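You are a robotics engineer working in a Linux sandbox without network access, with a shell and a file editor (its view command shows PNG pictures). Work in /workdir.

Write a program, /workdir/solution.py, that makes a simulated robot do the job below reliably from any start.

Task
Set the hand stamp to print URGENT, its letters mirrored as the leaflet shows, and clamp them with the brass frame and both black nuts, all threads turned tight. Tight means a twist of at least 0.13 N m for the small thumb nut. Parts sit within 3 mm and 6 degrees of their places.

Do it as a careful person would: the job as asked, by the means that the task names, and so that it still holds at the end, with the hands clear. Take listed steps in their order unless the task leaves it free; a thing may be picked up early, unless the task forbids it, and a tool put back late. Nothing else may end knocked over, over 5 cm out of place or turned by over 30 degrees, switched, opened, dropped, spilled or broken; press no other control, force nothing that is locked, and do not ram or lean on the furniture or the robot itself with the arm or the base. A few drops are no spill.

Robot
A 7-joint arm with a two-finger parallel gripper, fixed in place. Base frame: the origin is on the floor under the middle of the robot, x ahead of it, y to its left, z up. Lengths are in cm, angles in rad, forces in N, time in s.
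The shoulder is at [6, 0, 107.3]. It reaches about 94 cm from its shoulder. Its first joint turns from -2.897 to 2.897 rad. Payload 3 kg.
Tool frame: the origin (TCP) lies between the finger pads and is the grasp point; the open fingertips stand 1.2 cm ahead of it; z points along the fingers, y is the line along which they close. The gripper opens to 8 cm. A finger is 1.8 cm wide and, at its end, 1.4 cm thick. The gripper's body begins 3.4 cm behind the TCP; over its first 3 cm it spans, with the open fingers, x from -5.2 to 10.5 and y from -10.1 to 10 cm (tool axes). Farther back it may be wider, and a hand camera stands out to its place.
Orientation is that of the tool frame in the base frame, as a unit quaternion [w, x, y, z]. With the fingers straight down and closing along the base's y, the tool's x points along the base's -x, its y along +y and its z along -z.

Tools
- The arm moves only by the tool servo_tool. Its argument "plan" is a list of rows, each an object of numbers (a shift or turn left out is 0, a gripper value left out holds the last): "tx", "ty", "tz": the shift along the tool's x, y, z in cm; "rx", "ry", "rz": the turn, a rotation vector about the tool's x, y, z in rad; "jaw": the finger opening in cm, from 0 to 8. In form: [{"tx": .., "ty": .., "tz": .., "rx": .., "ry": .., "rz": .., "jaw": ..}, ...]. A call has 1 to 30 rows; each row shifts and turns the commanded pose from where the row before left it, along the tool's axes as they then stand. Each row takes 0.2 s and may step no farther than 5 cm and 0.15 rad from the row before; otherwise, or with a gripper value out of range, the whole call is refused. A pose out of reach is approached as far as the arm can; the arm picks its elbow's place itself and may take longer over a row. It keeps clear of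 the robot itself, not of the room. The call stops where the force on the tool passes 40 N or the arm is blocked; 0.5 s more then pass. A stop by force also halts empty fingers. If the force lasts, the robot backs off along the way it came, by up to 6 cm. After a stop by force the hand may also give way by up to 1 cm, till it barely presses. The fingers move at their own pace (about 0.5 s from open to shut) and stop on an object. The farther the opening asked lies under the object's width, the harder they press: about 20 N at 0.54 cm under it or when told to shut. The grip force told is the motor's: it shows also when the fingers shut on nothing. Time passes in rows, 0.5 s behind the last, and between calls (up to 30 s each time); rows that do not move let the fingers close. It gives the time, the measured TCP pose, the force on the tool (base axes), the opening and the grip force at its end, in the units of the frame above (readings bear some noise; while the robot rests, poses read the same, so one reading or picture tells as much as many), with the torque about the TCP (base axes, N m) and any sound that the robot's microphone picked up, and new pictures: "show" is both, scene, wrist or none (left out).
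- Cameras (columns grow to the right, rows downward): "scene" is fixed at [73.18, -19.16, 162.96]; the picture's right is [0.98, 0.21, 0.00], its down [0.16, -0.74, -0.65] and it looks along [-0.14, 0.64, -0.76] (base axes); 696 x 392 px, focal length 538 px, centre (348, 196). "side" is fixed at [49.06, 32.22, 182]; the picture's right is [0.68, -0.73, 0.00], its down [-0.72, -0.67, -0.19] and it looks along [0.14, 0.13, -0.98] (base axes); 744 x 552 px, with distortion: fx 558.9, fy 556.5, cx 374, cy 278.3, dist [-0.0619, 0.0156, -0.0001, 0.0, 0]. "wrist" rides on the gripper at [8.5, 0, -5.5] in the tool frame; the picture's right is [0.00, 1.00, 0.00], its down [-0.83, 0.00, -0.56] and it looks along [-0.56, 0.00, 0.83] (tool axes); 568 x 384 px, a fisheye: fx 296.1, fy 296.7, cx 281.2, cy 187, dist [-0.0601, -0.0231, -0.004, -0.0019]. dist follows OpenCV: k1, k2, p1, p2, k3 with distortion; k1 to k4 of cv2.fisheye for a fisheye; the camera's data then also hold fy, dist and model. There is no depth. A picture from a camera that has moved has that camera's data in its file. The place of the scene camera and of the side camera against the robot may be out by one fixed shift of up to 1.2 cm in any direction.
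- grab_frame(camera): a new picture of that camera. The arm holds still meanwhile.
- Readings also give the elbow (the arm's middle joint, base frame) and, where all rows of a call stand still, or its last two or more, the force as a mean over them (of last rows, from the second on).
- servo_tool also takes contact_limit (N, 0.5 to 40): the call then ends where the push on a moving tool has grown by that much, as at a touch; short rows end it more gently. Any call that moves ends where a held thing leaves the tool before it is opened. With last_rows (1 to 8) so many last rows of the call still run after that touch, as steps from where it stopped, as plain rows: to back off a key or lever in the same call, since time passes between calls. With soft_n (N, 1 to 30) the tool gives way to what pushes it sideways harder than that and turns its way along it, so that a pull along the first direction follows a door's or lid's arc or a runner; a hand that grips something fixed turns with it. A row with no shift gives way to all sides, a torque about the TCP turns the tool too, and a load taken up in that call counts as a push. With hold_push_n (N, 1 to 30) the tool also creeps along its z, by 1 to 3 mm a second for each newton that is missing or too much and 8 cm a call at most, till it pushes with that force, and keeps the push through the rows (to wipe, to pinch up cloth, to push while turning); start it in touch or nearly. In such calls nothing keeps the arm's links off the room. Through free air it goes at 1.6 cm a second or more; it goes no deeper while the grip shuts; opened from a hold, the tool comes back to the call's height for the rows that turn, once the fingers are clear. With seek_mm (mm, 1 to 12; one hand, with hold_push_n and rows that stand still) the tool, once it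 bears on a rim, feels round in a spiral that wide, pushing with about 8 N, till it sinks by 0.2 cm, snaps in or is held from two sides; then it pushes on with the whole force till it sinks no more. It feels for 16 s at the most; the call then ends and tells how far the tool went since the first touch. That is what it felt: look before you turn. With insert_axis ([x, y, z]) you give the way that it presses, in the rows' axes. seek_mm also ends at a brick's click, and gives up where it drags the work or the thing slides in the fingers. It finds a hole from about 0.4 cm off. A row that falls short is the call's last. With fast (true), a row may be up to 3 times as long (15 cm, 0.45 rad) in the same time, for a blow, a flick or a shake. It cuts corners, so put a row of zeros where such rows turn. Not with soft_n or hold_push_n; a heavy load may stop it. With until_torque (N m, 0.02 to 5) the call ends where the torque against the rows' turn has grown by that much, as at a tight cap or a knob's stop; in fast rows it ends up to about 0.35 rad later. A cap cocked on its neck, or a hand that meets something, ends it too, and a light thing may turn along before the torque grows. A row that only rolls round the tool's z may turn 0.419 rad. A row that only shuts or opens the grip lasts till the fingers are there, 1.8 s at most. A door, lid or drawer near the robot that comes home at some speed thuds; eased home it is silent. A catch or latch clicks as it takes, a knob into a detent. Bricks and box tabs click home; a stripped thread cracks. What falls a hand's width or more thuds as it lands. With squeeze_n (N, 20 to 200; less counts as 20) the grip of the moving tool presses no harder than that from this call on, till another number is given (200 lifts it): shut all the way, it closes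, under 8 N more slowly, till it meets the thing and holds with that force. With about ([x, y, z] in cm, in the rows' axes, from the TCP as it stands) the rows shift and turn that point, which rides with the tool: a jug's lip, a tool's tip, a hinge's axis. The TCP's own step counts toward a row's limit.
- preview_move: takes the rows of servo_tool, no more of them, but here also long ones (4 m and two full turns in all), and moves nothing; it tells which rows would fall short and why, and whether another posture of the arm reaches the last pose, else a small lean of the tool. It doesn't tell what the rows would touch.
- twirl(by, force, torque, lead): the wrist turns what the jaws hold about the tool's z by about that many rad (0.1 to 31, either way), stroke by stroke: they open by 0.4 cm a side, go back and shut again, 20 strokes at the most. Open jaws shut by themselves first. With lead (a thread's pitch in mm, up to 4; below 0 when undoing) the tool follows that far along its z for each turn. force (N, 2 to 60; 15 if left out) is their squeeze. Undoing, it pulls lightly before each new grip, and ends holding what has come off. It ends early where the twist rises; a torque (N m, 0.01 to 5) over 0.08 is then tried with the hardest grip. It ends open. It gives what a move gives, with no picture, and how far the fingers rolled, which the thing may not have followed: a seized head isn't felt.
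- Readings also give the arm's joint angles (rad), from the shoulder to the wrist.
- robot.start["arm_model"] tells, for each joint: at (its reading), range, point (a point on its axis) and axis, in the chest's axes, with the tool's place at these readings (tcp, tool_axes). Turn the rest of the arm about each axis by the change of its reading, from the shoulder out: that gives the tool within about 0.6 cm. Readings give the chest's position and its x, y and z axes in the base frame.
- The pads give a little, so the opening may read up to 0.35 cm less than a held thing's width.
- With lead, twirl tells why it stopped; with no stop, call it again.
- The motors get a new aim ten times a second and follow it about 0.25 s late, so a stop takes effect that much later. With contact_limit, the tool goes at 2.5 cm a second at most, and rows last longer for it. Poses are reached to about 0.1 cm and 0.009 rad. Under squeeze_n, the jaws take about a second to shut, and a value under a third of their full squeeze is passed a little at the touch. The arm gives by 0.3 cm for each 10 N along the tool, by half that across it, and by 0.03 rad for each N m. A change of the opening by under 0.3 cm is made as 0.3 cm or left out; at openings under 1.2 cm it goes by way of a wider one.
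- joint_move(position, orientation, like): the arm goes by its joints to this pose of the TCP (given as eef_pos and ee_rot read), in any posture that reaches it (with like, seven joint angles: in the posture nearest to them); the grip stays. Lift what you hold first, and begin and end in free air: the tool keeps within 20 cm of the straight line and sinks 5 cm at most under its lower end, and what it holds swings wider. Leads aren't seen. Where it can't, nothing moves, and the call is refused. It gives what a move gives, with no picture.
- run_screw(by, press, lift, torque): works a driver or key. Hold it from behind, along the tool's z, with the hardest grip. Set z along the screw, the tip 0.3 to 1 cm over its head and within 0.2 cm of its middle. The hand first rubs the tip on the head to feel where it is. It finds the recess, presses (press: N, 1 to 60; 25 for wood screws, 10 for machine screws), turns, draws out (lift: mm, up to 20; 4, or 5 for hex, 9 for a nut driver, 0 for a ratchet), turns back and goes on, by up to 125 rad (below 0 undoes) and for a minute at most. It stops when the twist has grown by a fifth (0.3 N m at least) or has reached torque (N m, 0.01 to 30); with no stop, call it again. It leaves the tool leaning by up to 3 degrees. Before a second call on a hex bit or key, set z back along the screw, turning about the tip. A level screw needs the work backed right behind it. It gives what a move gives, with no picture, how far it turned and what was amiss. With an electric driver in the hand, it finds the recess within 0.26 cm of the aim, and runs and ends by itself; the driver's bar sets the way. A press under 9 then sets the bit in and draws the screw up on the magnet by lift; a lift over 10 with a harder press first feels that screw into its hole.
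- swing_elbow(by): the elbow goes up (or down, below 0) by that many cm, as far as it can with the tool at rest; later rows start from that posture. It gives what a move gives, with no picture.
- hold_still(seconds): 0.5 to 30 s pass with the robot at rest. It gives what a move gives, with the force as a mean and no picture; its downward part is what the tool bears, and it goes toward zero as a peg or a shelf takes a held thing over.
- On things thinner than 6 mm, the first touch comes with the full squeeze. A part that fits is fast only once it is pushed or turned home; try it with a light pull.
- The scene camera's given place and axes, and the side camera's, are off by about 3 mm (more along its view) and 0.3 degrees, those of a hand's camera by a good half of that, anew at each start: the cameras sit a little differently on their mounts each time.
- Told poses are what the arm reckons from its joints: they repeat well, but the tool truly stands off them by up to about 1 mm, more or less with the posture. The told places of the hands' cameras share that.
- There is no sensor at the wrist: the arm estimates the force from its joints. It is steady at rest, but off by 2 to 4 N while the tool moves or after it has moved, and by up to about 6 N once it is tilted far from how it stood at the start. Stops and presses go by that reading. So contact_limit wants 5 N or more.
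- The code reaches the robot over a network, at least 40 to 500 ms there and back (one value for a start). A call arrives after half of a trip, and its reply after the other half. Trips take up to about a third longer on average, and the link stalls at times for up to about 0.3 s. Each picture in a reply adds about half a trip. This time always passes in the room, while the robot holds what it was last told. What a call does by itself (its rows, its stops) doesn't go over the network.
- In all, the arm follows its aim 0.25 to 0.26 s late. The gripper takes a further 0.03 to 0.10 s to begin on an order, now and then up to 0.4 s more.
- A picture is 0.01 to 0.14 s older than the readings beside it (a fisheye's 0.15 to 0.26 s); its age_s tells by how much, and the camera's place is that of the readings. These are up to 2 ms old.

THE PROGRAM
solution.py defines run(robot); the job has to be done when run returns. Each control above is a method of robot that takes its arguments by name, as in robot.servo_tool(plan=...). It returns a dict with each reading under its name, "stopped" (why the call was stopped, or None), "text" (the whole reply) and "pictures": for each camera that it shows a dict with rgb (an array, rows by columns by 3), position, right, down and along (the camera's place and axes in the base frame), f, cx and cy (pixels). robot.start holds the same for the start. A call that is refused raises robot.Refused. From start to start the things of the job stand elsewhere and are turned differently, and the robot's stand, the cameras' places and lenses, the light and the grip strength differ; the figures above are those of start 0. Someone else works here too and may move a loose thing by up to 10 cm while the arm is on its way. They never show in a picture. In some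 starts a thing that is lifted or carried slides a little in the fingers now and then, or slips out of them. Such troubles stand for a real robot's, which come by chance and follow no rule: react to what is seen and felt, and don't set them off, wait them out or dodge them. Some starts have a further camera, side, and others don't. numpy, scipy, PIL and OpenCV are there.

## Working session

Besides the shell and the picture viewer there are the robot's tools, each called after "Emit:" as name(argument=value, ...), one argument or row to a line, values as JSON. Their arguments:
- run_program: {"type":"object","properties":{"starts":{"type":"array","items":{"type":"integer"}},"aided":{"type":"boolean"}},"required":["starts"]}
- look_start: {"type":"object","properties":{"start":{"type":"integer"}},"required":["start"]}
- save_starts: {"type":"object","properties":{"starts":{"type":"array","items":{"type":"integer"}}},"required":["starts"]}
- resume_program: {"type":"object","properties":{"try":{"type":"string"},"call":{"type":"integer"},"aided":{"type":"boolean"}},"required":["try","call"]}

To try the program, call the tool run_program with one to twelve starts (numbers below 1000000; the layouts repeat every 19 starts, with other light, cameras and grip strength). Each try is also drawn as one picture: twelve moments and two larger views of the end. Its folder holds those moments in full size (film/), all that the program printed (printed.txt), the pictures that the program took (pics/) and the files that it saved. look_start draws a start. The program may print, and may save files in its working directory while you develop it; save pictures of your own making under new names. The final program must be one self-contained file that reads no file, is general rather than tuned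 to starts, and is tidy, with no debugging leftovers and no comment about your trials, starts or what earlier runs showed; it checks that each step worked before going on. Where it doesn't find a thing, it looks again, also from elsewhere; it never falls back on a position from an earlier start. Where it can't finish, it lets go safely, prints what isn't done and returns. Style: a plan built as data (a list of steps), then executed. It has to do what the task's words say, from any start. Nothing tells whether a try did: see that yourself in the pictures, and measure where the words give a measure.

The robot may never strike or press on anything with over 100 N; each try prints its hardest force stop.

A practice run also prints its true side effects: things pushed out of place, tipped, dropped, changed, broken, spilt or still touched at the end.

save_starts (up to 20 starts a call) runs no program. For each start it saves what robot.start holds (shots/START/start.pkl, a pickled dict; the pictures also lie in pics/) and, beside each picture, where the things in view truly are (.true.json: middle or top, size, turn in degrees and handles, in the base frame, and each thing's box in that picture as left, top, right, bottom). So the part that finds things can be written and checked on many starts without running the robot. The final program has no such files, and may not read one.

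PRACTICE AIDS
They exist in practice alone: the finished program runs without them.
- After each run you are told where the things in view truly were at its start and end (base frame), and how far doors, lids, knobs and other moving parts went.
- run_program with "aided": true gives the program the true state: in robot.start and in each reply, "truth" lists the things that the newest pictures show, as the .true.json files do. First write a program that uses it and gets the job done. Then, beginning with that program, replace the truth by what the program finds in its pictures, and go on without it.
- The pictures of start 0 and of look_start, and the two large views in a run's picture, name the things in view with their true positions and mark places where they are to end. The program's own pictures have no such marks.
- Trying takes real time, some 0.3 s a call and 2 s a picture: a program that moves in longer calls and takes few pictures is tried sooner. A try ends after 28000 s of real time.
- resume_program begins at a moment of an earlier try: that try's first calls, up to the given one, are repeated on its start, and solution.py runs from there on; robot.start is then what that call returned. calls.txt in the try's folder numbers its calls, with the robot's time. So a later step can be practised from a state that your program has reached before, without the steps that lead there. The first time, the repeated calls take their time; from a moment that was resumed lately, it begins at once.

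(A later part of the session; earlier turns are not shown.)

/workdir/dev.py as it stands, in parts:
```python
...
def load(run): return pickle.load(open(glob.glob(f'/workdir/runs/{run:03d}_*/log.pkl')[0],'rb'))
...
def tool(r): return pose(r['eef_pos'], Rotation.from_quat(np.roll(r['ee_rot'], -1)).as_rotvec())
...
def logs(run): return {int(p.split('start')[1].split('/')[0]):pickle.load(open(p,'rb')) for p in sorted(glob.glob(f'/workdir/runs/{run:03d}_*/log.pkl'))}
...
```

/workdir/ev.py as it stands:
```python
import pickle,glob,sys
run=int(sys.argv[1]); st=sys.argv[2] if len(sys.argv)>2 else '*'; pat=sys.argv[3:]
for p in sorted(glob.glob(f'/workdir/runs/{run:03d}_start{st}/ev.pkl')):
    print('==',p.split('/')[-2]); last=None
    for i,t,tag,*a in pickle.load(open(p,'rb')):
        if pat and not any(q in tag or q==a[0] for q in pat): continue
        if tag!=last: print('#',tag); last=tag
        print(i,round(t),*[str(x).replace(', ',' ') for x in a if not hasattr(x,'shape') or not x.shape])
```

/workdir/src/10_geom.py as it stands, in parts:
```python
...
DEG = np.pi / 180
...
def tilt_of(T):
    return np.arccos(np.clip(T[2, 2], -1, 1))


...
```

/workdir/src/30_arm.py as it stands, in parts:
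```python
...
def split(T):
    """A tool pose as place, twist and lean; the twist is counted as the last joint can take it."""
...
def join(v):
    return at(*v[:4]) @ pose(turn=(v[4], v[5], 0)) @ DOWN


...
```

Emit:
run_program(
  starts=[95,105,112,96,104,108],
  aided=true,
)

```text
start 95: the program ran to its end; ended at 895 s after 363 calls; force stops 3, the hardest at 56 N; side effects: none; picture: runs/056_start95/film.png
truly, at the start (base frame, cm): letter u block middle [65.1, 45.1, 75.2], turned 155.0 degrees; letter r block middle [45.9, 49.6, 75.2], turned 140.0 degrees; letter g block middle [55.5, 48.9, 75.2], turned 40.0 degrees; letter e block middle [63.8, 28.1, 75.2], turned 162.0 degrees; letter n block middle [59.7, 36.6, 75.2], turned 71.0 degrees; letter t block middle [67.2, 35.5, 75.2], turned -169.0 degrees; brass frame middle [79.7, 33.0, 75.6], turned -50.0 degrees; small thumb nut middle [72.3, 43.6, 74.5], turned 110.0 degrees; small thumb nut middle [68.0, 26.3, 74.5], turned 72.0 degrees; letter f block middle [51.5, 45.4, 75.2], turned -39.0 degrees; letter c block middle [60.9, 46.6, 75.2], turned -49.0 degrees; red tape gun middle [44.2, 70.2, 76.9], turned 55.0 degrees
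truly, at the end (base frame, cm): letter u block middle [79.6, 47.1, 82.6], turned -45.0 degrees; letter r block middle [78.4, 48.3, 82.6], turned -45.0 degrees; letter g block middle [77.1, 49.6, 82.6], turned -45.0 degrees; letter e block middle [75.9, 50.8, 82.6], turned -45.0 degrees; letter n block middle [74.6, 52.0, 82.6], turned 135.0 degrees; letter t block middle [73.4, 53.3, 82.6], turned -45.0 degrees; brass frame middle [76.5, 50.2, 82.4], turned -45.0 degrees; small thumb nut middle [70.8, 55.9, 83.2], turned -70.0 degrees; small thumb nut middle [68.0, 26.3, 74.5], turned 72.0 degrees; stamp holder middle [76.4, 50.2, 79.5], turned -45.0 degrees; letter c block middle [60.9, 46.6, 75.2], turned -49.0 degrees; letter f block middle [51.5, 45.4, 75.2], turned -39.0 degrees; stamp leaflet middle [90.9, 71.1, 87.3], turned -53.0 degrees; frame rest middle [79.7, 33.0, 74.7], turned -50.0 degrees; red tape gun middle [44.2, 70.2, 76.9], turned 55.0 degrees; sender label middle [99.3, 27.5, 80.5], turned 45.0 degrees
truly, parts that move: white carton right bottom flap turns from 90 (shut) to 0 (open) degrees: -0 at the start, -0 to -0 on the way, -0 at the end; white carton right wall turns from 90 (shut) to 0 (open) degrees: 2 at the start, 2 to 2 on the way, 2 at the end
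tighten the left nut: stopped in row 10: the force on the tool passed its limit at 53 N (the readings are from after the stop); the commanded pose is now the measured one
tighten the left nut: stopped in row 20: the held thing left the tool; the commanded pose is now the measured one
tighten the left nut: the nut jammed without clamping
tighten the left nut: stopped in row 11: the force on the tool passed its limit at 56 N (the readings are from after the stop); the commanded pose is now the measured one
tighten the left nut: the nut jammed without clamping
tighten the left nut: stopped in row 11: the force on the tool passed its limit at 54 N (the readings are from after the stop); the commanded pose is now the measured one
Not done: tighten the left nut, set on the right nut, run the right nut down, tighten the right nut, make sure that both nuts are tight, inspect the stamp
t 895.3 calls 334 cpu 12

start 105: the program ran to its end; ended at 1156 s after 520 calls; force stops 0; side effects: none; picture: runs/056_start105/film.png
truly, at the start (base frame, cm): letter u block middle [64.3, 51.6, 75.2], turned 1.0 degrees; letter r block middle [66.3, 30.4, 75.2], turned 49.0 degrees; letter g block middle [71.3, 41.7, 75.2], turned -172.0 degrees; letter e block middle [59.0, 39.8, 75.2], turned -99.0 degrees; letter n block middle [62.5, 35.6, 75.2], turned 172.0 degrees; letter t block middle [55.6, 34.5, 75.2], turned 115.0 degrees; brass frame middle [78.6, 25.0, 75.6], turned -72.0 degrees; small thumb nut middle [68.1, 36.6, 74.5], turned 134.0 degrees; small thumb nut middle [69.7, 17.6, 74.5], turned 29.0 degrees; letter f block middle [55.0, 41.9, 75.2], turned -39.0 degrees; red tape gun middle [47.7, 66.7, 76.9], turned 55.0 degrees; letter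 c block middle [64.4, 43.1, 75.2], turned -49.0 degrees
truly, at the end (base frame, cm): letter u block middle [82.9, 43.7, 82.6], turned -45.0 degrees; letter r block middle [81.7, 44.9, 82.6], turned -45.0 degrees; letter g block middle [80.4, 46.2, 82.6], turned -45.0 degrees; letter e block middle [79.2, 47.4, 82.6], turned -45.0 degrees; letter n block middle [77.9, 48.7, 82.6], turned -45.0 degrees; letter t block middle [76.7, 50.0, 82.6], turned -45.0 degrees; brass frame middle [79.8, 46.8, 82.4], turned -45.0 degrees; small thumb nut middle [74.2, 52.4, 83.1], turned 89.0 degrees; small thumb nut middle [85.5, 41.1, 83.1], turned -18.0 degrees; stamp holder middle [79.9, 46.7, 79.5], turned -45.0 degrees; letter c block middle [64.4, 43.1, 75.2], turned -49.0 degrees; letter f block middle [55.0, 41.9, 75.2], turned -39.0 degrees; stamp leaflet middle [92.3, 63.7, 87.3], turned -56.0 degrees; frame rest middle [78.6, 25.0, 74.7], turned -72.0 degrees; red tape gun middle [47.7, 66.7, 76.9], turned 55.0 degrees; sender label middle [102.9, 24.0, 80.5], turned 45.0 degrees
truly, parts that move: white carton right wall turns from 90 (shut) to 0 (open) degrees: 2 at the start, 2 to 2 on the way, 2 at the end; white carton right bottom flap turns from 90 (shut) to 0 (open) degrees: -0 at the start, -0 to -0 on the way, -0 at the end
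set the letter R: stopped in row 20: the held thing left the tool; the commanded pose is now the measured one
set the letter N: stopped in row 30: the held thing left the tool; the commanded pose is now the measured one
The nut stands still in the hardest grip and bears 0.49 N m.
tighten the right nut: stopped in row 1: the held thing left the tool; the commanded pose is now the measured one
The nut stands still in the hardest grip and bears 0.42 N m.
The stamp is set to URGENT and clamped.
t 1156.1 calls 479 cpu 15

start 112: the program ran to its end; ended at 944 s after 388 calls; force stops 3, the hardest at 59 N; side effects: none; picture: runs/056_start112/film.png
truly, at the start (base frame, cm): letter u block middle [53.2, 57.1, 75.2], turned -2.0 degrees; letter r block middle [57.1, 54.3, 75.2], turned -46.0 degrees; letter g block middle [59.9, 34.5, 75.2], turned 89.0 degrees; letter e block middle [75.6, 36.6, 75.2], turned 51.0 degrees; letter n block middle [67.3, 25.3, 75.2], turned -36.0 degrees; letter t block middle [53.9, 38.4, 75.2], turned -32.0 degrees; brass frame middle [73.0, 28.5, 75.6], turned -41.0 degrees; small thumb nut middle [66.4, 45.4, 74.5], turned 90.0 degrees; small thumb nut middle [72.1, 19.9, 74.5], turned -157.0 degrees; letter f block middle [51.5, 45.4, 75.2], turned -39.0 degrees
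truly, at the end (base frame, cm): letter u block middle [79.4, 47.2, 82.6], turned -45.0 degrees; letter r block middle [78.2, 48.5, 82.6], turned -45.0 degrees; letter g block middle [76.9, 49.8, 82.6], turned -45.0 degrees; letter e block middle [75.7, 51.0, 82.6], turned -45.0 degrees; letter n block middle [74.5, 52.2, 82.6], turned 135.0 degrees; letter t block middle [73.2, 53.5, 82.6], turned -45.0 degrees; brass frame middle [76.4, 50.2, 82.4], turned -45.0 degrees; small thumb nut middle [70.7, 55.9, 83.1], turned 49.0 degrees; small thumb nut middle [72.1, 19.9, 74.5], turned -157.0 degrees; stamp holder middle [76.4, 50.3, 79.5], turned -45.0 degrees; stamp leaflet middle [88.7, 59.9, 87.3], turned -50.0 degrees; letter c block middle [60.9, 46.6, 75.2], turned -49.0 degrees; letter f block middle [51.5, 45.4, 75.2], turned -39.0 degrees; frame rest middle [73.0, 28.5, 74.7], turned -41.0 degrees; red tape gun middle [44.2, 70.2, 76.9], turned 55.0 degrees; sender label middle [99.3, 27.5, 80.5], turned 45.0 degrees
truly, parts that move: white carton right wall turns from 90 (shut) to 0 (open) degrees: 2 at the start, 2 to 2 on the way, 2 at the end; white carton right bottom flap turns from 90 (shut) to 0 (open) degrees: -0 at the start, -0 to -0 on the way, -0 at the end
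tighten the left nut: stopped in row 11: the force on the tool passed its limit at 57 N (the readings are from after the stop); the commanded pose is now the measured one
tighten the left nut: the nut jammed without clamping
tighten the left nut: stopped in row 11: the force on the tool passed its limit at 57 N (the readings are from after the stop); the commanded pose is now the measured one
tighten the left nut: stopped in row 10: the force on the tool passed its limit at 59 N (the readings are from after the stop); the commanded pose is now the measured one
tighten the left nut: the nut jammed without clamping
tighten the left nut: stopped in row 19: the held thing left the tool; the commanded pose is now the measured one
Not done: tighten the left nut, set on the right nut, run the right nut down, tighten the right nut, make sure that both nuts are tight, inspect the stamp
t 943.8 calls 357 cpu 15

start 96: the program ran to its end; ended at 759 s after 395 calls; force stops 0; side effects: none; picture: runs/056_start96/film.png
truly, at the start (base frame, cm): letter u block middle [32.4, 51.9, 75.2], turned 103.0 degrees; letter r block middle [54.9, 23.4, 75.2], turned 63.0 degrees; letter g block middle [69.1, 30.1, 75.2], turned -14.0 degrees; letter e block middle [50.2, 28.5, 75.2], turned -24.0 degrees; letter n block middle [48.4, 24.4, 75.2], turned -145.0 degrees; letter t block middle [31.0, 44.8, 75.2], turned -143.0 degrees; brass frame middle [59.6, 29.5, 75.6], turned -34.0 degrees; small thumb nut middle [46.7, 36.7, 74.5], turned -86.0 degrees; small thumb nut middle [41.9, 27.6, 74.5], turned 112.0 degrees; letter f block middle [33.8, 41.9, 75.2], turned -39.0 degrees; letter c block middle [43.2, 43.1, 75.2], turned -49.0 degrees; stamp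 holder middle [58.7, 46.7, 79.5], turned -45.0 degrees; red tape gun middle [26.5, 66.7, 76.9], turned 55.0 degrees
truly, at the end (base frame, cm): letter u block middle [61.7, 43.8, 82.6], turned -45.0 degrees; letter r block middle [60.5, 45.0, 82.6], turned -45.0 degrees; letter g block middle [59.2, 46.3, 82.6], turned -45.0 degrees; letter e block middle [58.0, 47.5, 82.6], turned -45.0 degrees; letter n block middle [56.8, 48.7, 82.6], turned -45.0 degrees; letter t block middle [55.5, 50.0, 82.6], turned -45.0 degrees; brass frame middle [58.7, 46.8, 82.4], turned -45.0 degrees; small thumb nut middle [53.0, 52.4, 83.1], turned -121.0 degrees; small thumb nut middle [64.3, 41.1, 83.1], turned 73.0 degrees; stamp holder middle [58.7, 46.8, 79.5], turned -45.0 degrees; stamp leaflet middle [70.4, 57.4, 87.3], turned -39.0 degrees; frame rest middle [59.6, 29.5, 74.7], turned -34.0 degrees; letter c block middle [43.2, 43.1, 75.2], turned -49.0 degrees; letter f block middle [33.8, 41.9, 75.2], turned -39.0 degrees; sender label middle [81.7, 24.0, 80.5], turned 45.0 degrees; green seal middle [85.3, 19.6, 80.6], turned -45.0 degrees
truly, parts that move: white carton right bottom flap turns from 90 (shut) to 0 (open) degrees: -0 at the start, -0 to -0 on the way, -0 at the end; white carton right top flap turns from 90 (shut) to 0 (open) degrees: -0 at the start, -0 to -0 on the way, -0 at the end; white carton back bottom flap turns from 90 (shut) to 0 (open) degrees: 0 at the start, 0 to 0 on the way, 0 at the end
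set the letter N: the grip on the N closed to 0.0 cm
The nut stands still in the hardest grip and bears 0.39 N m.
The nut stands still in the hardest grip and bears 0.22 N m.
The stamp is set to URGENT and clamped.
t 758.7 calls 362 cpu 16

start 104: the program ran to its end; ended at 793 s after 410 calls; force stops 0; side effects: none; picture: runs/056_start104/film.png
truly, at the start (base frame, cm): letter u block middle [62.6, 40.9, 75.2], turned -56.0 degrees; letter r block middle [52.9, 26.4, 75.2], turned 55.0 degrees; letter g block middle [37.7, 35.6, 75.2], turned -57.0 degrees; letter e block middle [47.5, 35.7, 75.2], turned -74.0 degrees; letter n block middle [44.2, 30.9, 75.2], turned 170.0 degrees; letter t block middle [59.4, 18.7, 75.2], turned -145.0 degrees; brass frame middle [66.8, 28.4, 75.6], turned -40.0 degrees; small thumb nut middle [63.5, 22.9, 74.5], turned 78.0 degrees; small thumb nut middle [67.7, 19.2, 74.5], turned 34.0 degrees; letter f block middle [40.9, 41.9, 75.2], turned -39.0 degrees
truly, at the end (base frame, cm): letter u block middle [68.9, 43.6, 82.6], turned -45.0 degrees; letter r block middle [67.7, 44.9, 82.6], turned -45.0 degrees; letter g block middle [66.4, 46.1, 82.6], turned -45.0 degrees; letter e block middle [65.2, 47.3, 82.6], turned -45.0 degrees; letter n block middle [64.0, 48.6, 82.6], turned 135.0 degrees; letter t block middle [62.7, 49.9, 82.6], turned -45.0 degrees; brass frame middle [65.8, 46.8, 82.4], turned -45.0 degrees; small thumb nut middle [60.1, 52.4, 83.1], turned 46.0 degrees; small thumb nut middle [71.4, 41.1, 83.1], turned -2.0 degrees; stamp holder middle [65.8, 46.7, 79.5], turned -45.0 degrees; stamp leaflet middle [78.4, 59.0, 87.3], turned -52.0 degrees; letter c block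 middle [50.3, 43.1, 75.2], turned -49.0 degrees; frame rest middle [66.8, 28.4, 74.7], turned -40.0 degrees; letter f block middle [40.9, 41.9, 75.2], turned -39.0 degrees; sender label middle [88.7, 24.0, 80.5], turned 45.0 degrees; green seal middle [92.4, 19.6, 80.6], turned -45.0 degrees
The nut stands still in the hardest grip and bears 0.22 N m.
The nut stands still in the hardest grip and bears 0.17 N m.
The stamp is set to URGENT and clamped.
t 792.6 calls 382 cpu 13

start 108: the program ran to its end; ended at 1026 s after 468 calls; force stops 0; side effects: none; picture: runs/056_start108/film.png
truly, at the start (base frame, cm): letter u block middle [58.5, 42.0, 75.2], turned 32.0 degrees; letter r block middle [82.2, 25.0, 75.2], turned 113.0 degrees; letter g block middle [64.8, 33.2, 75.2], turned 82.0 degrees; letter e block middle [53.3, 46.6, 75.2], turned 83.0 degrees; letter n block middle [48.0, 29.0, 75.2], turned -25.0 degrees; letter t block middle [60.1, 49.0, 75.2], turned -2.0 degrees; brass frame middle [73.2, 21.6, 75.6], turned -45.0 degrees; small thumb nut middle [57.3, 21.2, 74.5], turned 52.0 degrees; small thumb nut middle [72.1, 11.3, 74.5], turned -80.0 degrees; letter f block middle [47.9, 34.8, 75.2], turned -39.0 degrees; red tape gun middle [40.7, 59.6, 76.9], turned 55.0 degrees; letter c block middle [57.3, 36.0, 75.2], turned -49.0 degrees
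truly, at the end (base frame, cm): letter u block middle [76.0, 36.4, 82.6], turned -45.0 degrees; letter r block middle [74.8, 37.7, 82.6], turned -45.0 degrees; letter g block middle [73.5, 38.9, 82.6], turned -45.0 degrees; letter e block middle [72.3, 40.1, 82.6], turned -45.0 degrees; letter n block middle [71.1, 41.4, 82.6], turned -45.0 degrees; letter t block middle [69.8, 42.7, 82.6], turned -46.0 degrees; brass frame middle [72.9, 39.5, 82.4], turned -46.0 degrees; small thumb nut middle [67.2, 45.3, 83.1], turned 12.0 degrees; small thumb nut middle [78.5, 33.9, 83.1], turned -90.0 degrees; stamp holder middle [72.9, 39.6, 79.5], turned -45.0 degrees; stamp leaflet middle [85.5, 48.7, 87.3], turned -47.0 degrees; letter c block middle [57.3, 36.0, 75.2], turned -49.0 degrees; frame rest middle [73.2, 21.6, 74.7], turned -45.0 degrees; letter f block middle [47.9, 34.8, 75.2], turned -39.0 degrees; sender label middle [95.8, 16.9, 80.5], turned 45.0 degrees; green seal middle [99.5, 12.5, 80.6], turned -45.0 degrees
truly, parts that move: white carton right top flap turns from 90 (shut) to 0 (open) degrees: -0 at the start, -0 to -0 on the way, -0 at the end; white carton right bottom flap turns from 90 (shut) to 0 (open) degrees: -0 at the start, -0 to -0 on the way, -0 at the end; white carton right wall turns from 90 (shut) to 0 (open) degrees: 2 at the start, 2 to 2 on the way, 2 at the end
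The nut stands still in the hardest grip and bears 0.30 N m.
run the right nut down: stopped in row 14: the held thing left the tool; the commanded pose is now the measured one
tighten the right nut: stopped in row 24: the held thing left the tool; the commanded pose is now the measured one
tighten the right nut: stopped in row 20: the held thing left the tool; the commanded pose is now the measured one
tighten the right nut: stopped in row 15: the held thing left the tool; the commanded pose is now the measured one
tighten the right nut: stopped in row 21: the held thing left the tool; the commanded pose is now the measured one
The nut stands still in the hardest grip and bears 0.36 N m.
The stamp is set to URGENT and clamped.
t 1026.0 calls 429 cpu 16
```

```bash
cd /workdir && python3 chk.py 56 | cut -c1-330; python3 ev.py 056 95 | grep -A70 "# run the left" | grep -v follow_frame | cut -c1-230
```

```text
== 104 (L9) t=793 grip=28.7
    238 set on the right nut stop stopped in row 10: the force on the tool changed by as much as was ask
    245 set on the right nut stop stopped in row 9: the force on the tool changed by as much as was aske
    252 set on the right nut stop stopped in row 10: the force on the tool changed by as much as was ask
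    259 set on the right nut stop stopped in row 9: the force on the tool changed by as much as was aske
    266 set on the right nut stop stopped in row 10: the force on the tool changed by as much as was ask
    270 set on the right nut stop stopped in row 9: the force on the tool changed by as much as was aske
    277 set on the right nut stop stopped in row 9: the force on the tool changed by as much as was aske
    284 set on the right nut stop stopped in row 10: the force on the tool changed by as much as was ask
    right lean 0 past 32.0 z 83.1;    left lean 0 past 32.0 z 83.1;
     [('t', 0.13), ('U', -0.14), ('t', 0.3), ('t', 0.17), ('t', 0.2), ('t', 0.1), ('U', -0.15), ('t', 0.08), ('t', 0.28), ('t', 0.16)]
    refit shares 0.93 0.74
== 105 (L10) t=1156 grip=41.7
    12 set the letter U shift U
    52 set the letter R stop stopped in row 20: the held thing left the tool; the commanded pose is
    52 set the letter R TROUBLE stopped in row 20: the held thing left the tool; the commanded pose is
    56 set the letter R shift R
    85 set the letter G shift G
    141 set the letter N stop stopped in row 30: the held thing left the tool; the commanded pose is
    141 set the letter N TROUBLE stopped in row 30: the held thing left the tool; the commanded pose is
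    428 tighten the right nut stop stopped in row 1: the held thing left the tool; the commanded pose is 
    428 tighten the right nut TROUBLE stopped in row 1: the held thing left the tool; the commanded pose is 
    right lean 45 past 48.0 z 83.1;    left lean 45 past 42.0 z 83.1;
     [('t', 0.14), ('U', -0.36), ('t', 0.57), ('t', 0.5), ('t', 0.39), ('t', 0.09), ('U', -0.27), ('t', 0.38), ('t', 0.45), ('t', 0.44)]
    refit shares 0.97 0.7
== 108 (L13) t=1026 grip=38.0
    12 set the letter U shift U
    40 set the letter R shift R
    70 set the letter G shift G
    295 run the right nut down stop stopped in row 14: the held thing left the tool; the commanded pose is
    295 run the right nut down TROUBLE stopped in row 14: the held thing left the tool; the commanded pose is
    322 tighten the right nut stop stopped in row 24: the held thing left the tool; the commanded pose is
    322 tighten the right nut TROUBLE stopped in row 24: the held thing left the tool; the commanded pose is
    339 tighten the right nut stop stopped in row 20: the held thing left the tool; the commanded pose is
    339 tighten the right nut TROUBLE stopped in row 20: the held thing left the tool; the commanded pose is
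    354 tighten the right nut stop stopped in row 15: the held thing left the tool; the commanded pose is
    354 tighten the right nut TROUBLE stopped in row 15: the held thing left the tool; the commanded pose is
    369 tighten the right nut stop stopped in row 21: the held thing left the tool; the commanded pose is
    369 tighten the right nut TROUBLE stopped in row 21: the held thing left the tool; the commanded pose is
    right lean 45 past 43.0 z 83.1;    left lean 0 past 40.0 z 83.1;
     [('t', 0.15), ('U', -0.17), ('t', 0.45), ('t', 0.19), ('t', 0.26), ('t', 0.08), ('t', 0.1), ('t', 0.22), ('t', 0.06), ('t', 0.17), ('U', -0.22), ('t', 0.35), ('t', 0.31), ('t', 0.43)]
    refit shares 0.75 0.47
== 112 (L17) t=944 grip=41.8
    12 set the letter U shift U
    76 set the letter E shift E
    208 tighten the left nut stop stopped in row 11: the force on the tool passed its limit at 57 N (the
    208 tighten the left nut TROUBLE stopped in row 11: the force on the tool passed its limit at 57 N (the
    257 tighten the left nut TROUBLE the nut jammed without clamping
    264 tighten the left nut stop stopped in row 11: the force on the tool passed its limit at 57 N (the
    264 tighten the left nut TROUBLE stopped in row 11: the force on the tool passed its limit at 57 N (the
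    292 tighten the left nut stop stopped in row 10: the force on the tool passed its limit at 59 N (the
    292 tighten the left nut TROUBLE stopped in row 10: the force on the tool passed its limit at 59 N (the
    331 tighten the left nut TROUBLE the nut jammed without clamping
    353 tighten the left nut stop stopped in row 19: the held thing left the tool; the commanded pose is
    353 tighten the left nut TROUBLE stopped in row 19: the held thing left the tool; the commanded pose is
    left lean 45 past 101.0 z 83.2;
     [('t', 0.08), ('U', None), ('t', -0.11), ('t', 0.16), ('U', None), ('t', 0.2)]
    refit shares 0.99 0.57
== 95 (L0) t=895 grip=43.8
    12 set the letter U shift U
    201 tighten the left nut stop stopped in row 10: the force on the tool passed its limit at 53 N (the
    201 tighten the left nut TROUBLE stopped in row 10: the force on the tool passed its limit at 53 N (the
    226 tighten the left nut stop stopped in row 20: the held thing left the tool; the commanded pose is
    226 tighten the left nut TROUBLE stopped in row 20: the held thing left the tool; the commanded pose is
    268 tighten the left nut TROUBLE the nut jammed without clamping
    274 tighten the left nut stop stopped in row 11: the force on the tool passed its limit at 56 N (the
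    274 tighten the left nut TROUBLE stopped in row 11: the force on the tool passed its limit at 56 N (the
    323 tighten the left nut TROUBLE the nut jammed without clamping
    331 tighten the left nut stop stopped in row 11: the force on the tool passed its limit at 54 N (the
    331 tighten the left nut TROUBLE stopped in row 11: the force on the tool passed its limit at 54 N (the
    left lean 45 past 88.0 z 83.2;
     [('t', 0.24), ('t', 0.25), ('U', None), ('t', 0.1), ('U', None)]
    refit shares 0.96 0.71
== 96 (L1) t=759 grip=35.6
    87 set the letter N TROUBLE the grip on the N closed to 0.0 cm
    165 set on the left nut stop stopped in row 10: the force on the tool changed by as much as was ask
    172 set on the left nut stop stopped in row 9: the force on the tool changed by as much as was aske
    right lean 0 past 38.0 z 83.1;    left lean 0 past 37.0 z 83.1;
     [('t', 0.21), ('U', -0.17), ('t', 0.36), ('t', 0.31), ('t', 0.49), ('t', 0.22), ('U', -0.19), ('t', 0.14), ('t', 0.3), ('t', 0.23)]
    refit shares 0.8 0.65
# run the left nut down
# tighten the left nut
201 511 stop stopped in row 10: the force on the tool passed its limit at 53 N (the [70.06 55.0 84.96] [-2.3 0.8 -2.2] -0.18
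201 511 TROUBLE stopped in row 10: the force on the tool passed its limit at 53 N (the readings 
225 582 twist 0.24 [2.04 2.09 2.11 2.11 2.11 2.06 2.04 2.04 2.04 2.06] 18.0
226 587 stop stopped in row 20: the held thing left the tool; the commanded pose is [70.76 55.49 85.11] [-0.5 0.5 0.3] 0.15
226 587 TROUBLE stopped in row 20: the held thing left the tool; the commanded pose is now the m
243 613 twist 0.25 [2.04 2.09 2.11 2.11 2.09 2.06 2.04 2.04 2.06] 19.4
259 645 UNDO None [2.11 2.11 2.11 2.11 2.11 2.11 2.11 2.11 2.11 2.11 2.11] 16.7
268 697 TROUBLE the nut jammed without clamping
274 708 stop stopped in row 11: the force on the tool passed its limit at 56 N (the [70.1 54.88 84.95] [-2.7 2.8 -2.7] -0.19
274 708 TROUBLE stopped in row 11: the force on the tool passed its limit at 56 N (the readings 
298 784 twist 0.1 [2.11 2.11 2.09 2.09 2.06 2.04 2.04 2.04 2.06] 19.9
314 816 UNDO None [2.11 2.09 2.09 2.09 2.09 2.09 2.09 2.11 2.09 2.09 2.09] 17.0
323 869 TROUBLE the nut jammed without clamping
331 892 stop stopped in row 11: the force on the tool passed its limit at 54 N (the [70.11 54.36 85.12] [-1.4 1.6 2.7] -0.12
331 892 TROUBLE stopped in row 11: the force on the tool passed its limit at 54 N (the readings 
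```

```bash
cd /workdir && cat > /tmp/n1.py <<'EOF'
from dev import *
import sys
run,s,a,b=map(int,sys.argv[1:5])
L=logs(run)[s]
for i in range(a,min(b,len(L))):
    t,r=L[i]; T=tool(r); v=split(T)
    tr=''
    if r.get('pictures'):
        tr=[(th['name'][:5],th['centre'],th['yaw'],th.get('tilt')) for th in r.get('truth',[]) if 'centre' in th and ('nut' in th['name'] and th['centre'][2]>80 or 'holder' in th['name'] or 'brass' in th['name'])]
    print(i,round(r['time_s']),np.round(v[:3],2),round(v[3]/DEG),r['finger_gap'],r['grasp_force'],r['ft_force'],r['ft_torque'],'STOP' if r.get('stopped') else '',tr, r['joint angles'] if len(sys.argv)>5 else '')
EOF
python3 -c "import sys; sys.argv=['x','56','95','160','232']; exec(open('/tmp/n1.py').read())" | cut -c1-260
```

```text
160 333 [ 70.800  55.740  85.370] 211 2.04 42.7 [-0.3, -0.2, -0.6] [0.35, 0.09, 0.06]   
161 334 [ 70.700  55.710  85.400] 211 2.04 43.0 [0.0, -0.3, -0.9] [0.35, 0.11, 0.03]   
162 335 [ 70.790  55.700  85.440] 211 2.04 42.8 [-0.4, -0.4, -0.9] [0.2, 0.13, 0.03]   
163 336 [ 70.780  55.720  85.450] 210 2.04 43.3 [-0.5, -0.6, -0.8] [0.18, 0.13, 0.05]   
164 339 [ 70.720  55.780  84.850] 210 2.04 43.0 [-1.8, 0.2, -0.7] [0.22, -0.05, 0.05]   
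165 341 [ 70.700  55.750  84.890] 210 2.93 0.0 [-1.0, 1.4, 0.9] [0.19, -0.08, 0.06]   
166 342 [ 70.670  55.770  86.820] 210 2.93 0.1 [0.4, -0.2, -1.7] [0.18, -0.09, -0.07]   
167 343 [ 70.670  55.770  86.800] 210 2.93 0.1 [0.6, 0.0, -1.8] [0.17, -0.07, -0.07]  [('brass', [76.4, 50.1, 82.4], -44.0, 0), ('small', [70.7, 55.8, 83.6], 109.0, 0), ('stamp', [76.4, 50.2, 79.5], -45.0, 0)] 
168 346 [ 70.620  55.800  86.380] 165 2.93 0.0 [-0.2, 0.5, 0.6] [0.09, 0.12, 0.06]   
169 347 [ 70.630  55.790  86.390] 165 2.93 0.1 [-0.1, 0.6, 0.9] [0.09, 0.14, 0.06]  [('brass', [76.4, 50.1, 82.4], -44.0, 0), ('small', [70.7, 55.8, 83.6], 109.0, 0), ('stamp', [76.4, 50.2, 79.5], -45.0, 0)] 
170 349 [ 70.620  55.720  84.450] 165 2.93 0.0 [-0.2, -0.1, 0.5] [0.17, 0.07, 0.17]   
171 350 [ 70.630  55.720  84.460] 165 2.64 0.1 [-0.2, -0.2, 0.5] [0.18, 0.08, 0.18]   
172 356 [ 70.610  55.680  84.500] 166 2.59 0.0 [0.3, 0.1, -0.2] [0.11, 0.12, 0.04]   
173 363 [ 70.570  55.710  84.400] 166 2.54 0.0 [0.5, -0.2, 0.8] [0.23, 0.28, 0.17]   
174 369 [ 70.580  55.670  84.400] 166 2.54 0.1 [-1.2, -1.1, 0.2] [0.14, 0.09, 0.17]   
175 376 [ 70.520  55.700  84.510] 165 2.57 0.0 [0.1, -0.8, -1.1] [0.17, 0.13, 0.22]   
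176 382 [ 70.580  55.590  84.430] 165 2.57 0.0 [0.1, -0.3, -0.5] [0.22, 0.04, 0.12]   
177 388 [ 70.510  55.660  84.470] 166 2.57 0.1 [-0.9, 0.3, -0.5] [0.11, 0.0, 0.23]   
178 394 [ 70.550  55.710  84.400] 166 2.64 0.1 [-1.4, 0.1, 0.2] [0.25, 0.03, 0.15]   
179 400 [ 70.500  55.670  84.440] 165 2.57 0.1 [-0.2, 0.1, 0.0] [0.17, 0.11, 0.11]   
180 407 [ 70.540  55.610  84.400] 165 2.57 0.1 [-0.8, 0.3, -0.4] [0.03, 0.05, 0.13]   
181 413 [ 70.480  55.690  84.470] 166 2.57 0.1 [0.2, 0.4, 0.1] [0.15, 0.06, 0.07]   
182 419 [ 70.520  55.680  84.440] 165 2.57 0.0 [-0.2, 0.9, 0.9] [0.14, 0.09, 0.08]   
183 425 [ 70.590  55.680  84.440] 166 2.57 0.0 [0.8, 0.2, -0.1] [0.11, 0.14, 0.04]   
184 431 [ 70.550  55.670  84.410] 166 2.57 0.0 [-1.2, 0.1, -1.0] [0.17, -0.07, 0.16]   
185 437 [ 70.560  55.650  84.450] 165 2.54 0.1 [-1.0, -0.6, -0.9] [0.15, 0.06, 0.13]   
186 444 [ 70.550  55.710  84.450] 166 2.57 0.1 [-0.4, 0.5, 0.6] [0.05, 0.17, 0.03]   
187 450 [ 70.540  55.610  84.380] 165 2.54 0.0 [-0.3, 0.1, 0.4] [0.16, 0.06, 0.18]   
188 456 [ 70.550  55.710  84.420] 165 2.64 0.0 [-1.7, -0.5, -0.3] [0.08, -0.12, 0.15]   
189 462 [ 70.530  55.660  84.480] 166 2.54 0.0 [0.4, 0.4, -0.4] [0.09, 0.12, 0.06]   
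190 468 [ 70.550  55.710  84.470] 166 2.64 0.0 [-0.8, 0.5, 1.2] [0.04, 0.13, -0.04]   
191 475 [ 70.560  55.630  84.380] 166 2.64 0.0 [-0.9, 0.4, 0.7] [0.08, 0.08, 0.18]   
192 482 [ 70.450  55.780  84.520] 166 2.54 0.0 [-0.7, 0.3, 0.2] [0.02, 0.06, 0.13]   
193 484 [ 70.440  55.750  86.410] 166 2.54 0.1 [-0.7, 0.7, 0.5] [0.13, 0.12, 0.04]   
194 485 [ 70.580  55.660  86.450] 165 2.86 0.1 [-1.1, 0.3, 0.6] [0.05, 0.07, 0.02]   
195 486 [ 70.580  55.650  86.440] 165 2.86 0.0 [-1.2, 0.2, 0.6] [0.05, 0.07, 0.02]  [('brass', [76.4, 50.1, 82.4], -45.0, 0), ('small', [70.7, 55.8, 83.2], 19.0, 0), ('stamp', [76.4, 50.1, 79.5], -45.0, 0)] 
196 488 [ 70.660  55.640  84.350] 165 2.86 0.0 [-0.7, 0.1, 0.5] [0.09, 0.18, 0.22]   
197 490 [ 70.660  55.640  84.370] 165 2.54 0.1 [-0.6, 0.4, 0.5] [0.07, 0.18, 0.2]   
198 496 [ 70.650  55.620  84.430] 165 2.64 0.1 [-0.5, -0.1, 0.2] [0.17, 0.05, 0.11]   
199 502 [ 70.610  55.620  84.400] 165 2.64 0.1 [-0.4, -0.3, 0.7] [0.05, 0.09, 0.12]   
200 508 [ 70.620  55.610  84.390] 165 2.64 0.0 [-0.3, 0.1, 0.2] [0.08, 0.16, 0.11]   
201 511 [ 70.060  55.000  84.960] 230 2.64 0.0 [-2.3, 0.8, -2.2] [0.31, -0.25, -0.18] STOP  
202 513 [ 70.260  54.900  88.120] 230 2.64 0.0 [-0.2, -0.2, -2.7] [0.34, 0.01, -0.15]   
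203 516 [ 70.850  55.590  86.340] 165 2.95 0.1 [-0.6, -0.5, 0.0] [0.1, 0.19, 0.24]   
204 517 [ 70.870  55.580  86.360] 165 2.95 0.0 [-0.3, -0.6, 0.0] [0.11, 0.21, 0.24]  [('brass', [76.4, 50.2, 82.4], -45.0, 0), ('small', [70.8, 55.8, 83.2], 161.0, 0), ('stamp', [76.4, 50.2, 79.5], -45.0, 0)] 
205 519 [ 70.730  55.660  84.430] 165 2.95 0.2 [-1.3, -0.4, 0.2] [0.04, 0.05, 0.12]   
206 520 [ 70.720  55.660  84.420] 165 2.64 0.0 [-1.2, -0.2, 0.3] [0.11, 0.04, 0.06]   
207 527 [ 70.680  55.700  84.390] 165 2.64 0.1 [-1.0, 0.1, 1.3] [0.08, 0.11, 0.1]   
208 533 [ 70.660  55.660  84.490] 165 2.59 0.1 [-0.6, -0.5, 0.5] [0.06, 0.2, 0.12]   
209 539 [ 70.590  55.680  84.380] 166 2.59 0.0 [-1.2, 0.4, 0.8] [0.09, 0.11, 0.05]   
210 546 [ 70.660  55.680  84.520] 165 2.54 0.0 [-1.2, -0.2, 0.0] [0.17, 0.15, 0.15]   
211 552 [ 70.600  55.680  84.400] 165 2.64 0.1 [0.1, -0.7, 0.7] [0.15, 0.13, 0.18]   
212 558 [ 70.600  55.730  84.400] 165 2.62 0.0 [0.0, 0.9, 0.2] [0.05, 0.2, 0.02]   
213 565 [ 70.540  55.740  84.470] 165 2.62 0.0 [-0.6, 0.6, 0.8] [0.1, 0.14, 0.06]   
214 569 [ 70.520  55.690  84.540] 212 2.04 17.2 [-4.0, 2.9, 0.6] [0.2, -0.01, -0.08]   
215 570 [ 70.480  55.680  84.540] 208 2.09 18.3 [-5.2, 2.6, 0.5] [0.24, -0.06, -0.07]   
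216 571 [ 70.450  55.690  84.520] 203 2.11 19.0 [-7.1, 3.1, 1.0] [0.18, -0.06, 0.02]   
217 572 [ 70.480  55.730  84.520] 199 2.11 18.9 [-3.2, 3.9, 0.7] [0.31, -0.07, 0.2]   
218 573 [ 70.460  55.780  84.500] 195 2.11 19.3 [-2.6, 3.4, 0.3] [0.33, -0.01, 0.21]   
219 574 [ 70.460  55.790  84.500] 191 2.06 18.2 [-3.0, 4.2, 1.3] [0.15, 0.08, 0.16]   
220 575 [ 70.450  55.780  84.490] 186 2.04 17.1 [-3.5, 5.1, 1.3] [0.17, 0.14, 0.04]   
221 576 [ 70.410  55.790  84.490] 182 2.04 16.5 [-3.5, 3.8, 0.9] [0.27, 0.11, 0.29]   
222 577 [ 70.430  55.870  84.490] 178 2.04 16.4 [-3.2, 4.6, 0.9] [0.2, 0.2, 0.4]   
223 578 [ 70.470  55.850  84.480] 174 2.06 18.0 [-2.9, 3.2, 0.5] [0.13, 0.04, 0.37]   
224 580 [ 70.460  55.850  84.480] 174 2.57 0.1 [-0.4, 0.1, -0.6] [0.1, 0.01, 0.13]   
225 582 [ 70.550  55.730  84.370] 165 2.57 0.1 [-1.8, 0.3, 0.1] [0.15, -0.06, 0.14]   
226 587 [ 70.760  55.490  85.110] 187 0.0 33.5 [-0.5, 0.5, 0.3] [-0.1, 0.11, 0.15] STOP  
227 588 [ 70.720  55.500  85.100] 187 0.6 0.0 [-0.4, 0.6, 0.2] [0.05, 0.08, 0.05]   
228 590 [ 70.730  55.490  88.230] 187 0.6 0.0 [-0.3, 0.4, -0.6] [0.09, 0.07, 0.04]   
229 592 [ 70.610  55.730  86.340] 165 2.9 0.0 [0.2, 0.9, 0.7] [0.1, 0.06, 0.19]   
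230 593 [ 70.620  55.740  86.370] 165 2.9 0.1 [0.2, 0.8, 0.6] [0.1, 0.06, 0.19]  [('brass', [76.5, 50.2, 82.4], -45.0, 0), ('small', [70.7, 55.9, 83.1], 109.0, 0), ('stamp', [76.4, 50.2, 79.5], -45.0, 0)] 
231 595 [ 70.740  55.830  84.440] 165 2.9 0.0 [0.3, 0.5, 0.4] [0.02, 0.18, 0.12]   
```

```bash
cd /workdir && ls runs | awk -F_ '{print $1}' | uniq -c | awk '{printf "%s:%s ",$2,$1}'; echo; cat > /tmp/st.py <<'EOF'
from dev import *
import os
for run in range(20,57):
  for p in sorted(glob.glob(f'runs/{run:03d}_*/log.pkl')):
    s=int(p.split('start')[1].split('/')[0]); L=pickle.load(open(p,'rb'))
    tags=list(dict.fromkeys(t for t,r in L))
    out=[]
    for side in sorted(('right','left'),key=lambda x:min([i for i,t in enumerate(tags) if x in t],default=99)):
        R=[r for t,r in L if side in t and ('tighten' in t or 'run ' in t or 'turn' in t)]
        if not R: continue
        T=tool(R[len(R)//2])
        A=[r for t,r in L if side in t]
        ys=[(th['yaw'],th['centre'][2]) for q in R if q.get('pictures') for th in q.get('truth',[]) if 'nut' in th['name'] and 'centre' in th and np.linalg.norm(np.array(th['centre'][:2])-T[:2,3])<3]
        st=sum('passed its limit' in (r.get('stopped') or '') for r in R); lf=sum('left the tool' in (r.get('stopped') or '') for r in R)
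        if ys: out.append(f"{side[0]} lean{round(180-tilt_of(T)/DEG)} past{(ys[0][0]-ys[-1][0])%360:.0f} z{ys[-1][1]}"+(f" F{st}" if st else '')+(f" slip{lf}" if lf else ''))
    if out and ('lean45' in str(out) or any(not 15<float(o.split('past')[1].split()[0])<60 for o in out)): print(run,s,f'L{s%19}',round(max(r['grasp_force'] for _,r in L)),' | '.join(out))
EOF
python3 -c "exec(open('/tmp/st.py').read())"
```

```text
002:1 003:1 004:1 005:1 006:1 007:1 008:1 009:1 010:1 011:1 012:1 013:1 014:1 015:1 016:1 017:1 018:7 019:1 020:3 021:3 022:1 023:1 024:1 025:1 026:1 027:1 028:4 029:1 030:1 031:1 032:4 033:4 034:4 035:1 036:5 037:5 038:1 039:1 040:6 041:1 042:1 043:1 044:1 045:1 046:1 047:1 048:1 049:4 050:1 051:1 052:1 053:1 054:1 055:1 056:6 
20 38 L0 38 r lean45 past18 z83.1 F1 slip4
20 45 L7 40 r lean0 past0 z83.6
25 48 L10 21 r lean45 past23 z83.1 | l lean45 past28 z83.1
32 57 L0 38 r lean45 past40 z83.1 | l lean45 past34 z83.1
32 61 L4 32 r lean45 past1 z83.1 | l lean45 past48 z83.1 slip3
32 67 L10 38 r lean45 past32 z83.1 | l lean45 past45 z83.1
33 64 L7 31 r lean0 past33 z83.1 | l lean0 past118 z83.1
33 74 L17 45 r lean45 past1 z83.1 slip1 | l lean45 past41 z83.1
37 89 L13 32 r lean45 past32 z83.1 | l lean0 past35 z83.1
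40 76 L0 35 r lean45 past4 z83.1 | l lean45 past33 z83.1
40 86 L10 37 r lean45 past1 z83.1 slip1 | l lean45 past31 z83.1
40 93 L17 27 r lean45 past357 z83.1 | l lean45 past30 z83.1
41 76 L0 35 r lean45 past3 z83.1
49 48 L10 21 l lean45 past23 z83.1 | r lean45 past22 z83.1
49 61 L4 32 l lean45 past39 z83.1 F1 | r lean45 past36 z83.1
49 93 L17 27 l lean45 past30 z83.1 | r lean45 past34 z83.1
50 76 L0 34 r lean45 past40 z83.1 F1 slip1
56 105 L10 42 l lean45 past42 z83.1 | r lean45 past48 z83.1 slip1
56 108 L13 38 l lean0 past40 z83.1 | r lean45 past43 z83.1 slip5
56 112 L17 42 l lean45 past101 z83.2 F3 slip1
56 95 L0 44 l lean45 past88 z83.2 F3 slip1
```

```bash
cd /workdir && for f in xb.py xc.py xd.py xe.py xf.py xg.py xh.py; do echo "#### $f"; head -c 1100 $f; echo; done; ls -la --time-style=full-iso x?.py runs | awk '{print $7,$9}' | grep -E "x[a-j]|04[0-9]_|050" | cut -c1-8,19- | sort | tr '\n' ';'
```

```text
#### xb.py

def _nut(job):
    job.arm.picture(); T=job.arm.pose
    return [(job.bench.local(pose(th['centre']))[:3,3].round(2).tolist(),th['yaw'],th['tilt']) for th in job.arm.reply.get('truth',[]) if 'nut' in th['name'] and 'centre' in th and np.linalg.norm(np.array(th['centre'][:2])-T[:2,3])<3]
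def seektest(self, side, lean):
    home = at(side * STUD_X, 0, NUT_LEVELS[1])
    allg=NUT.grips
    NUT.grips=[g for g in allg if abs(np.linalg.norm(split(g.tool)[4:])/DEG-lean)<1]
    self.fetch(NUT, self.on_holder(home)); NUT.grips=allg
    self.follow_frame(self.hover(raised(home, 1.9), home))
    for (x,y),push in zip(((0,0),(0.25,0),(-0.4,0),(0,0.3),(-0.15,-0.3),(0.1,0.25)),(5,5,5,8,8,3)):
        self.place(self.on_holder(at(x,y)@raised(home,0.55)), step=0.5)
        self.lower(0.68,0.08)
        loc=lambda:self.bench.local(self.arm.pose@self.held)[:3,3].round(2).tolist()
        a=loc(); t=self.arm.reply['time_s']
        r=self.arm.note(self.robot.servo_tool(plan=[{'tz':0}]*3,hold_push_n=push,seek_mm=5,insert_axis=(-self.arm.aim[2,:3]).round(4).tolist())); self.arm.aim=self.arm.pose
       
#### xc.py

def _nut(self, tag):
    self.arm.follow([self.arm.aim], show='wrist')
    p = self.arm.pose[:2, 3]
    print(tag, [(th['yaw'], th['centre']) for th in self.arm.reply.get('truth', []) if 'nut' in th['name'] and 'centre' in th and np.linalg.norm(np.array(th['centre'][:2]) - p) < 3], self.arm.gap, self.arm.reply['ft_force'], self.arm.reply['ft_torque'])
_cnt = [0]
_turn = Job.turn
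def _turn2(self, steps):
    _cnt[0] += 1
    if _cnt[0] == 1:
        _nut(self, 'before')
        part = []
        for s in steps:
            part.append(s)
            if np.isscalar(s):
                if len(part) > 1: _turn(self, part[:-1]); _nut(self, 'moved')
                _turn(self, [s]); _nut(self, f'jaw {s}'); part = []
        return
    _turn(self, steps)
    if len(steps) > 1: _nut(self, f'call {_cnt[0]} {len(steps)}')
Job.turn = _turn2

#### xd.py

def _nut(self, tag):
    self.arm.follow([self.arm.aim], show='wrist')
    p = self.arm.pose[:2, 3]
    print(tag, [(th['yaw'], th['centre']) for th in self.arm.reply.get('truth', []) if 'nut' in th['name'] and 'centre' in th and np.linalg.norm(np.array(th['centre'][:2]) - p) < 3], self.arm.gap, self.arm.reply['ft_force'], self.arm.reply['ft_torque'])
def exp(self, side):
    stroke = self.stroke_for(side)
    print('stroke', [_six(self.bench.local(T)) for T in (stroke[0], stroke[-1])], len(stroke), (twist_of(stroke[0]) - twist_of(stroke[-1])) / DEG)
    entry = int(np.argmax([abs(self.bench.local(T)[1, 1]) for T in stroke]))
    self.travel(raised(stroke[entry], 2), jaw=NUT_OPEN + 0.3)
    before = self.bench.holder
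    self.follow_frame(self.look())
    stroke = [self.bench.holder @ inv(before) @ T for T in stroke]
    self.move(stroke[entry], contact_limit=10)
    self.arm.follow([NUT_OPEN, *stroke[entry:]])
    _nut(self, 'before')
    for k in range(3):
        self.turn([*stroke[::-1], stroke[0], 0]); _nut(self, 'shut')
        for T in stroke[1:]:
            self.turn([T]); 
#### xe.py

def _yaw(self, side):
    p = self.on_holder(at(side * STUD_X))[:2, 3]
    for _, r in _LOG[::-1]:
        for th in r.get('truth', []):
            if 'nut' in th['name'] and 'centre' in th and np.linalg.norm(np.array(th['centre'][:2]) - p) < 2: return th['yaw'], th['centre'], th.get('tilt')
def one(self, side):
    self.set_nut(side); a = _yaw(self, side)
    self.tighten_nut(side); b = _yaw(self, side)
    print('SIDE', side, a, b, 'past', (a[0] - b[0]) % 360)

#### xf.py
def press(self, x, yaw):
    T = self.on_holder(pinch((x, 1.35 * 0, FRAME_THICKNESS + 0.75), 0.75, yaw, 30))
    print('press', _six(self.bench.local(T)))
def finish(self, side, n=14):
    stroke = enter(self, side)
    fwd = [*stroke[::-1], stroke[0], NUT_SHUT, *stroke[1:], stroke[-1], NUT_OPEN]
    for k in range(n): self.turn(fwd); self.arm.take_up_drift()
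    print('PAST', (113 - _nut(self, 'end')) % 360)
def up(self):
    self.arm.aim = self.arm.pose
    self.move(raised(self.arm.aim, 2), step=0.9)
def press_left(self):
    # the open fingers straddle the left stud and press on the frame
    T = self.on_holder(pinch((-STUD_X, 0, FRAME_THICKNESS + 0.75), 0.75, 255, 45))
    self.travel(raised(T, 2), jaw=1.3)
    self.arm.move(raised(T, 0.6), step=0.15, contact_limit=12)
    print('pressed', self.arm.reply['stopped'], self.arm.reply['ft_force'], _six(self.bench.local(self.arm.pose)))
    self.move(raised(self.arm.aim, 2), step=0.9)
PLAN += [('up', up), ('press', press_left), ('finish', finish, 1)]

#### xg.py

def _nut(self, tag):
    self.arm.follow([self.arm.aim], show='wrist')
    p = self.arm.pose[:2, 3]
    r = [(th['yaw'], th['centre'][2]) for th in self.arm.reply.get('truth', []) if 'nut' in th['name'] and 'centre' in th and np.linalg.norm(np.array(th['centre'][:2]) - p) < 3]
    f = [(th['yaw'], th['centre'], th['foot_top_z']) for th in self.arm.reply.get('truth', []) if 'brass' in th['name']]
    print(tag, r, f)
    return r[0][0]
def enter(self, side):
    stroke = self.stroke_for(side)
    entry = int(np.argmax([abs(self.bench.local(T)[1, 1]) for T in stroke]))
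    self.travel(raised(stroke[entry], 2), jaw=NUT_OPEN + 0.3)
    before = self.bench.holder
    self.follow_frame(self.look())
    stroke = [self.bench.holder @ inv(before) @ T for T in stroke]
    self.move(stroke[entry], contact_limit=10)
    self.arm.follow([NUT_OPEN, *stroke[entry:]])
    return stroke
def redo(self, side, counts):
    stroke = enter(self, side)
    y0 = _nut(self, 'before')
    fwd = [*stroke[::-1], stroke[0], NUT_SHUT, *stroke[1:], stroke[-1], NUT_OPEN]
    back = [NUT_SHUT, *stroke[::-1], stroke
#### xh.py

def prep(self):
    self.nut_on(1).turns = THREAD_TURNS
PLAN += [('prep', prep), ('tighten the right nut', Job.tighten_nut, 1)]

00:18:07 xa.py;01:11:09 xb.py;01:39:01 039_start71;01:53:43 040_start77;01:55:02 040_start90;01:58:10 040_start71;02:01:09 040_start93;02:01:50 040_start76;02:05:16 040_start86;02:06:44 xc.py;02:20:11 041_start76;02:22:01 xd.py;02:39:13 042_start76;02:41:42 xe.py;02:56:36 043_start76;03:12:48 044_start76;03:14:33 xg.py;03:18:02 045_start76;03:25:17 046_start76;03:25:29 xf.py;03:27:48 047_start76;03:36:45 048_start76;03:48:14 049_start60;03:50:25 049_start61;03:51:14 049_start93;03:54:33 049_start48;03:56:32 xh.py;04:03:02 050_start76;04:10:23 xi.py;04:45:27 xj.py;
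```

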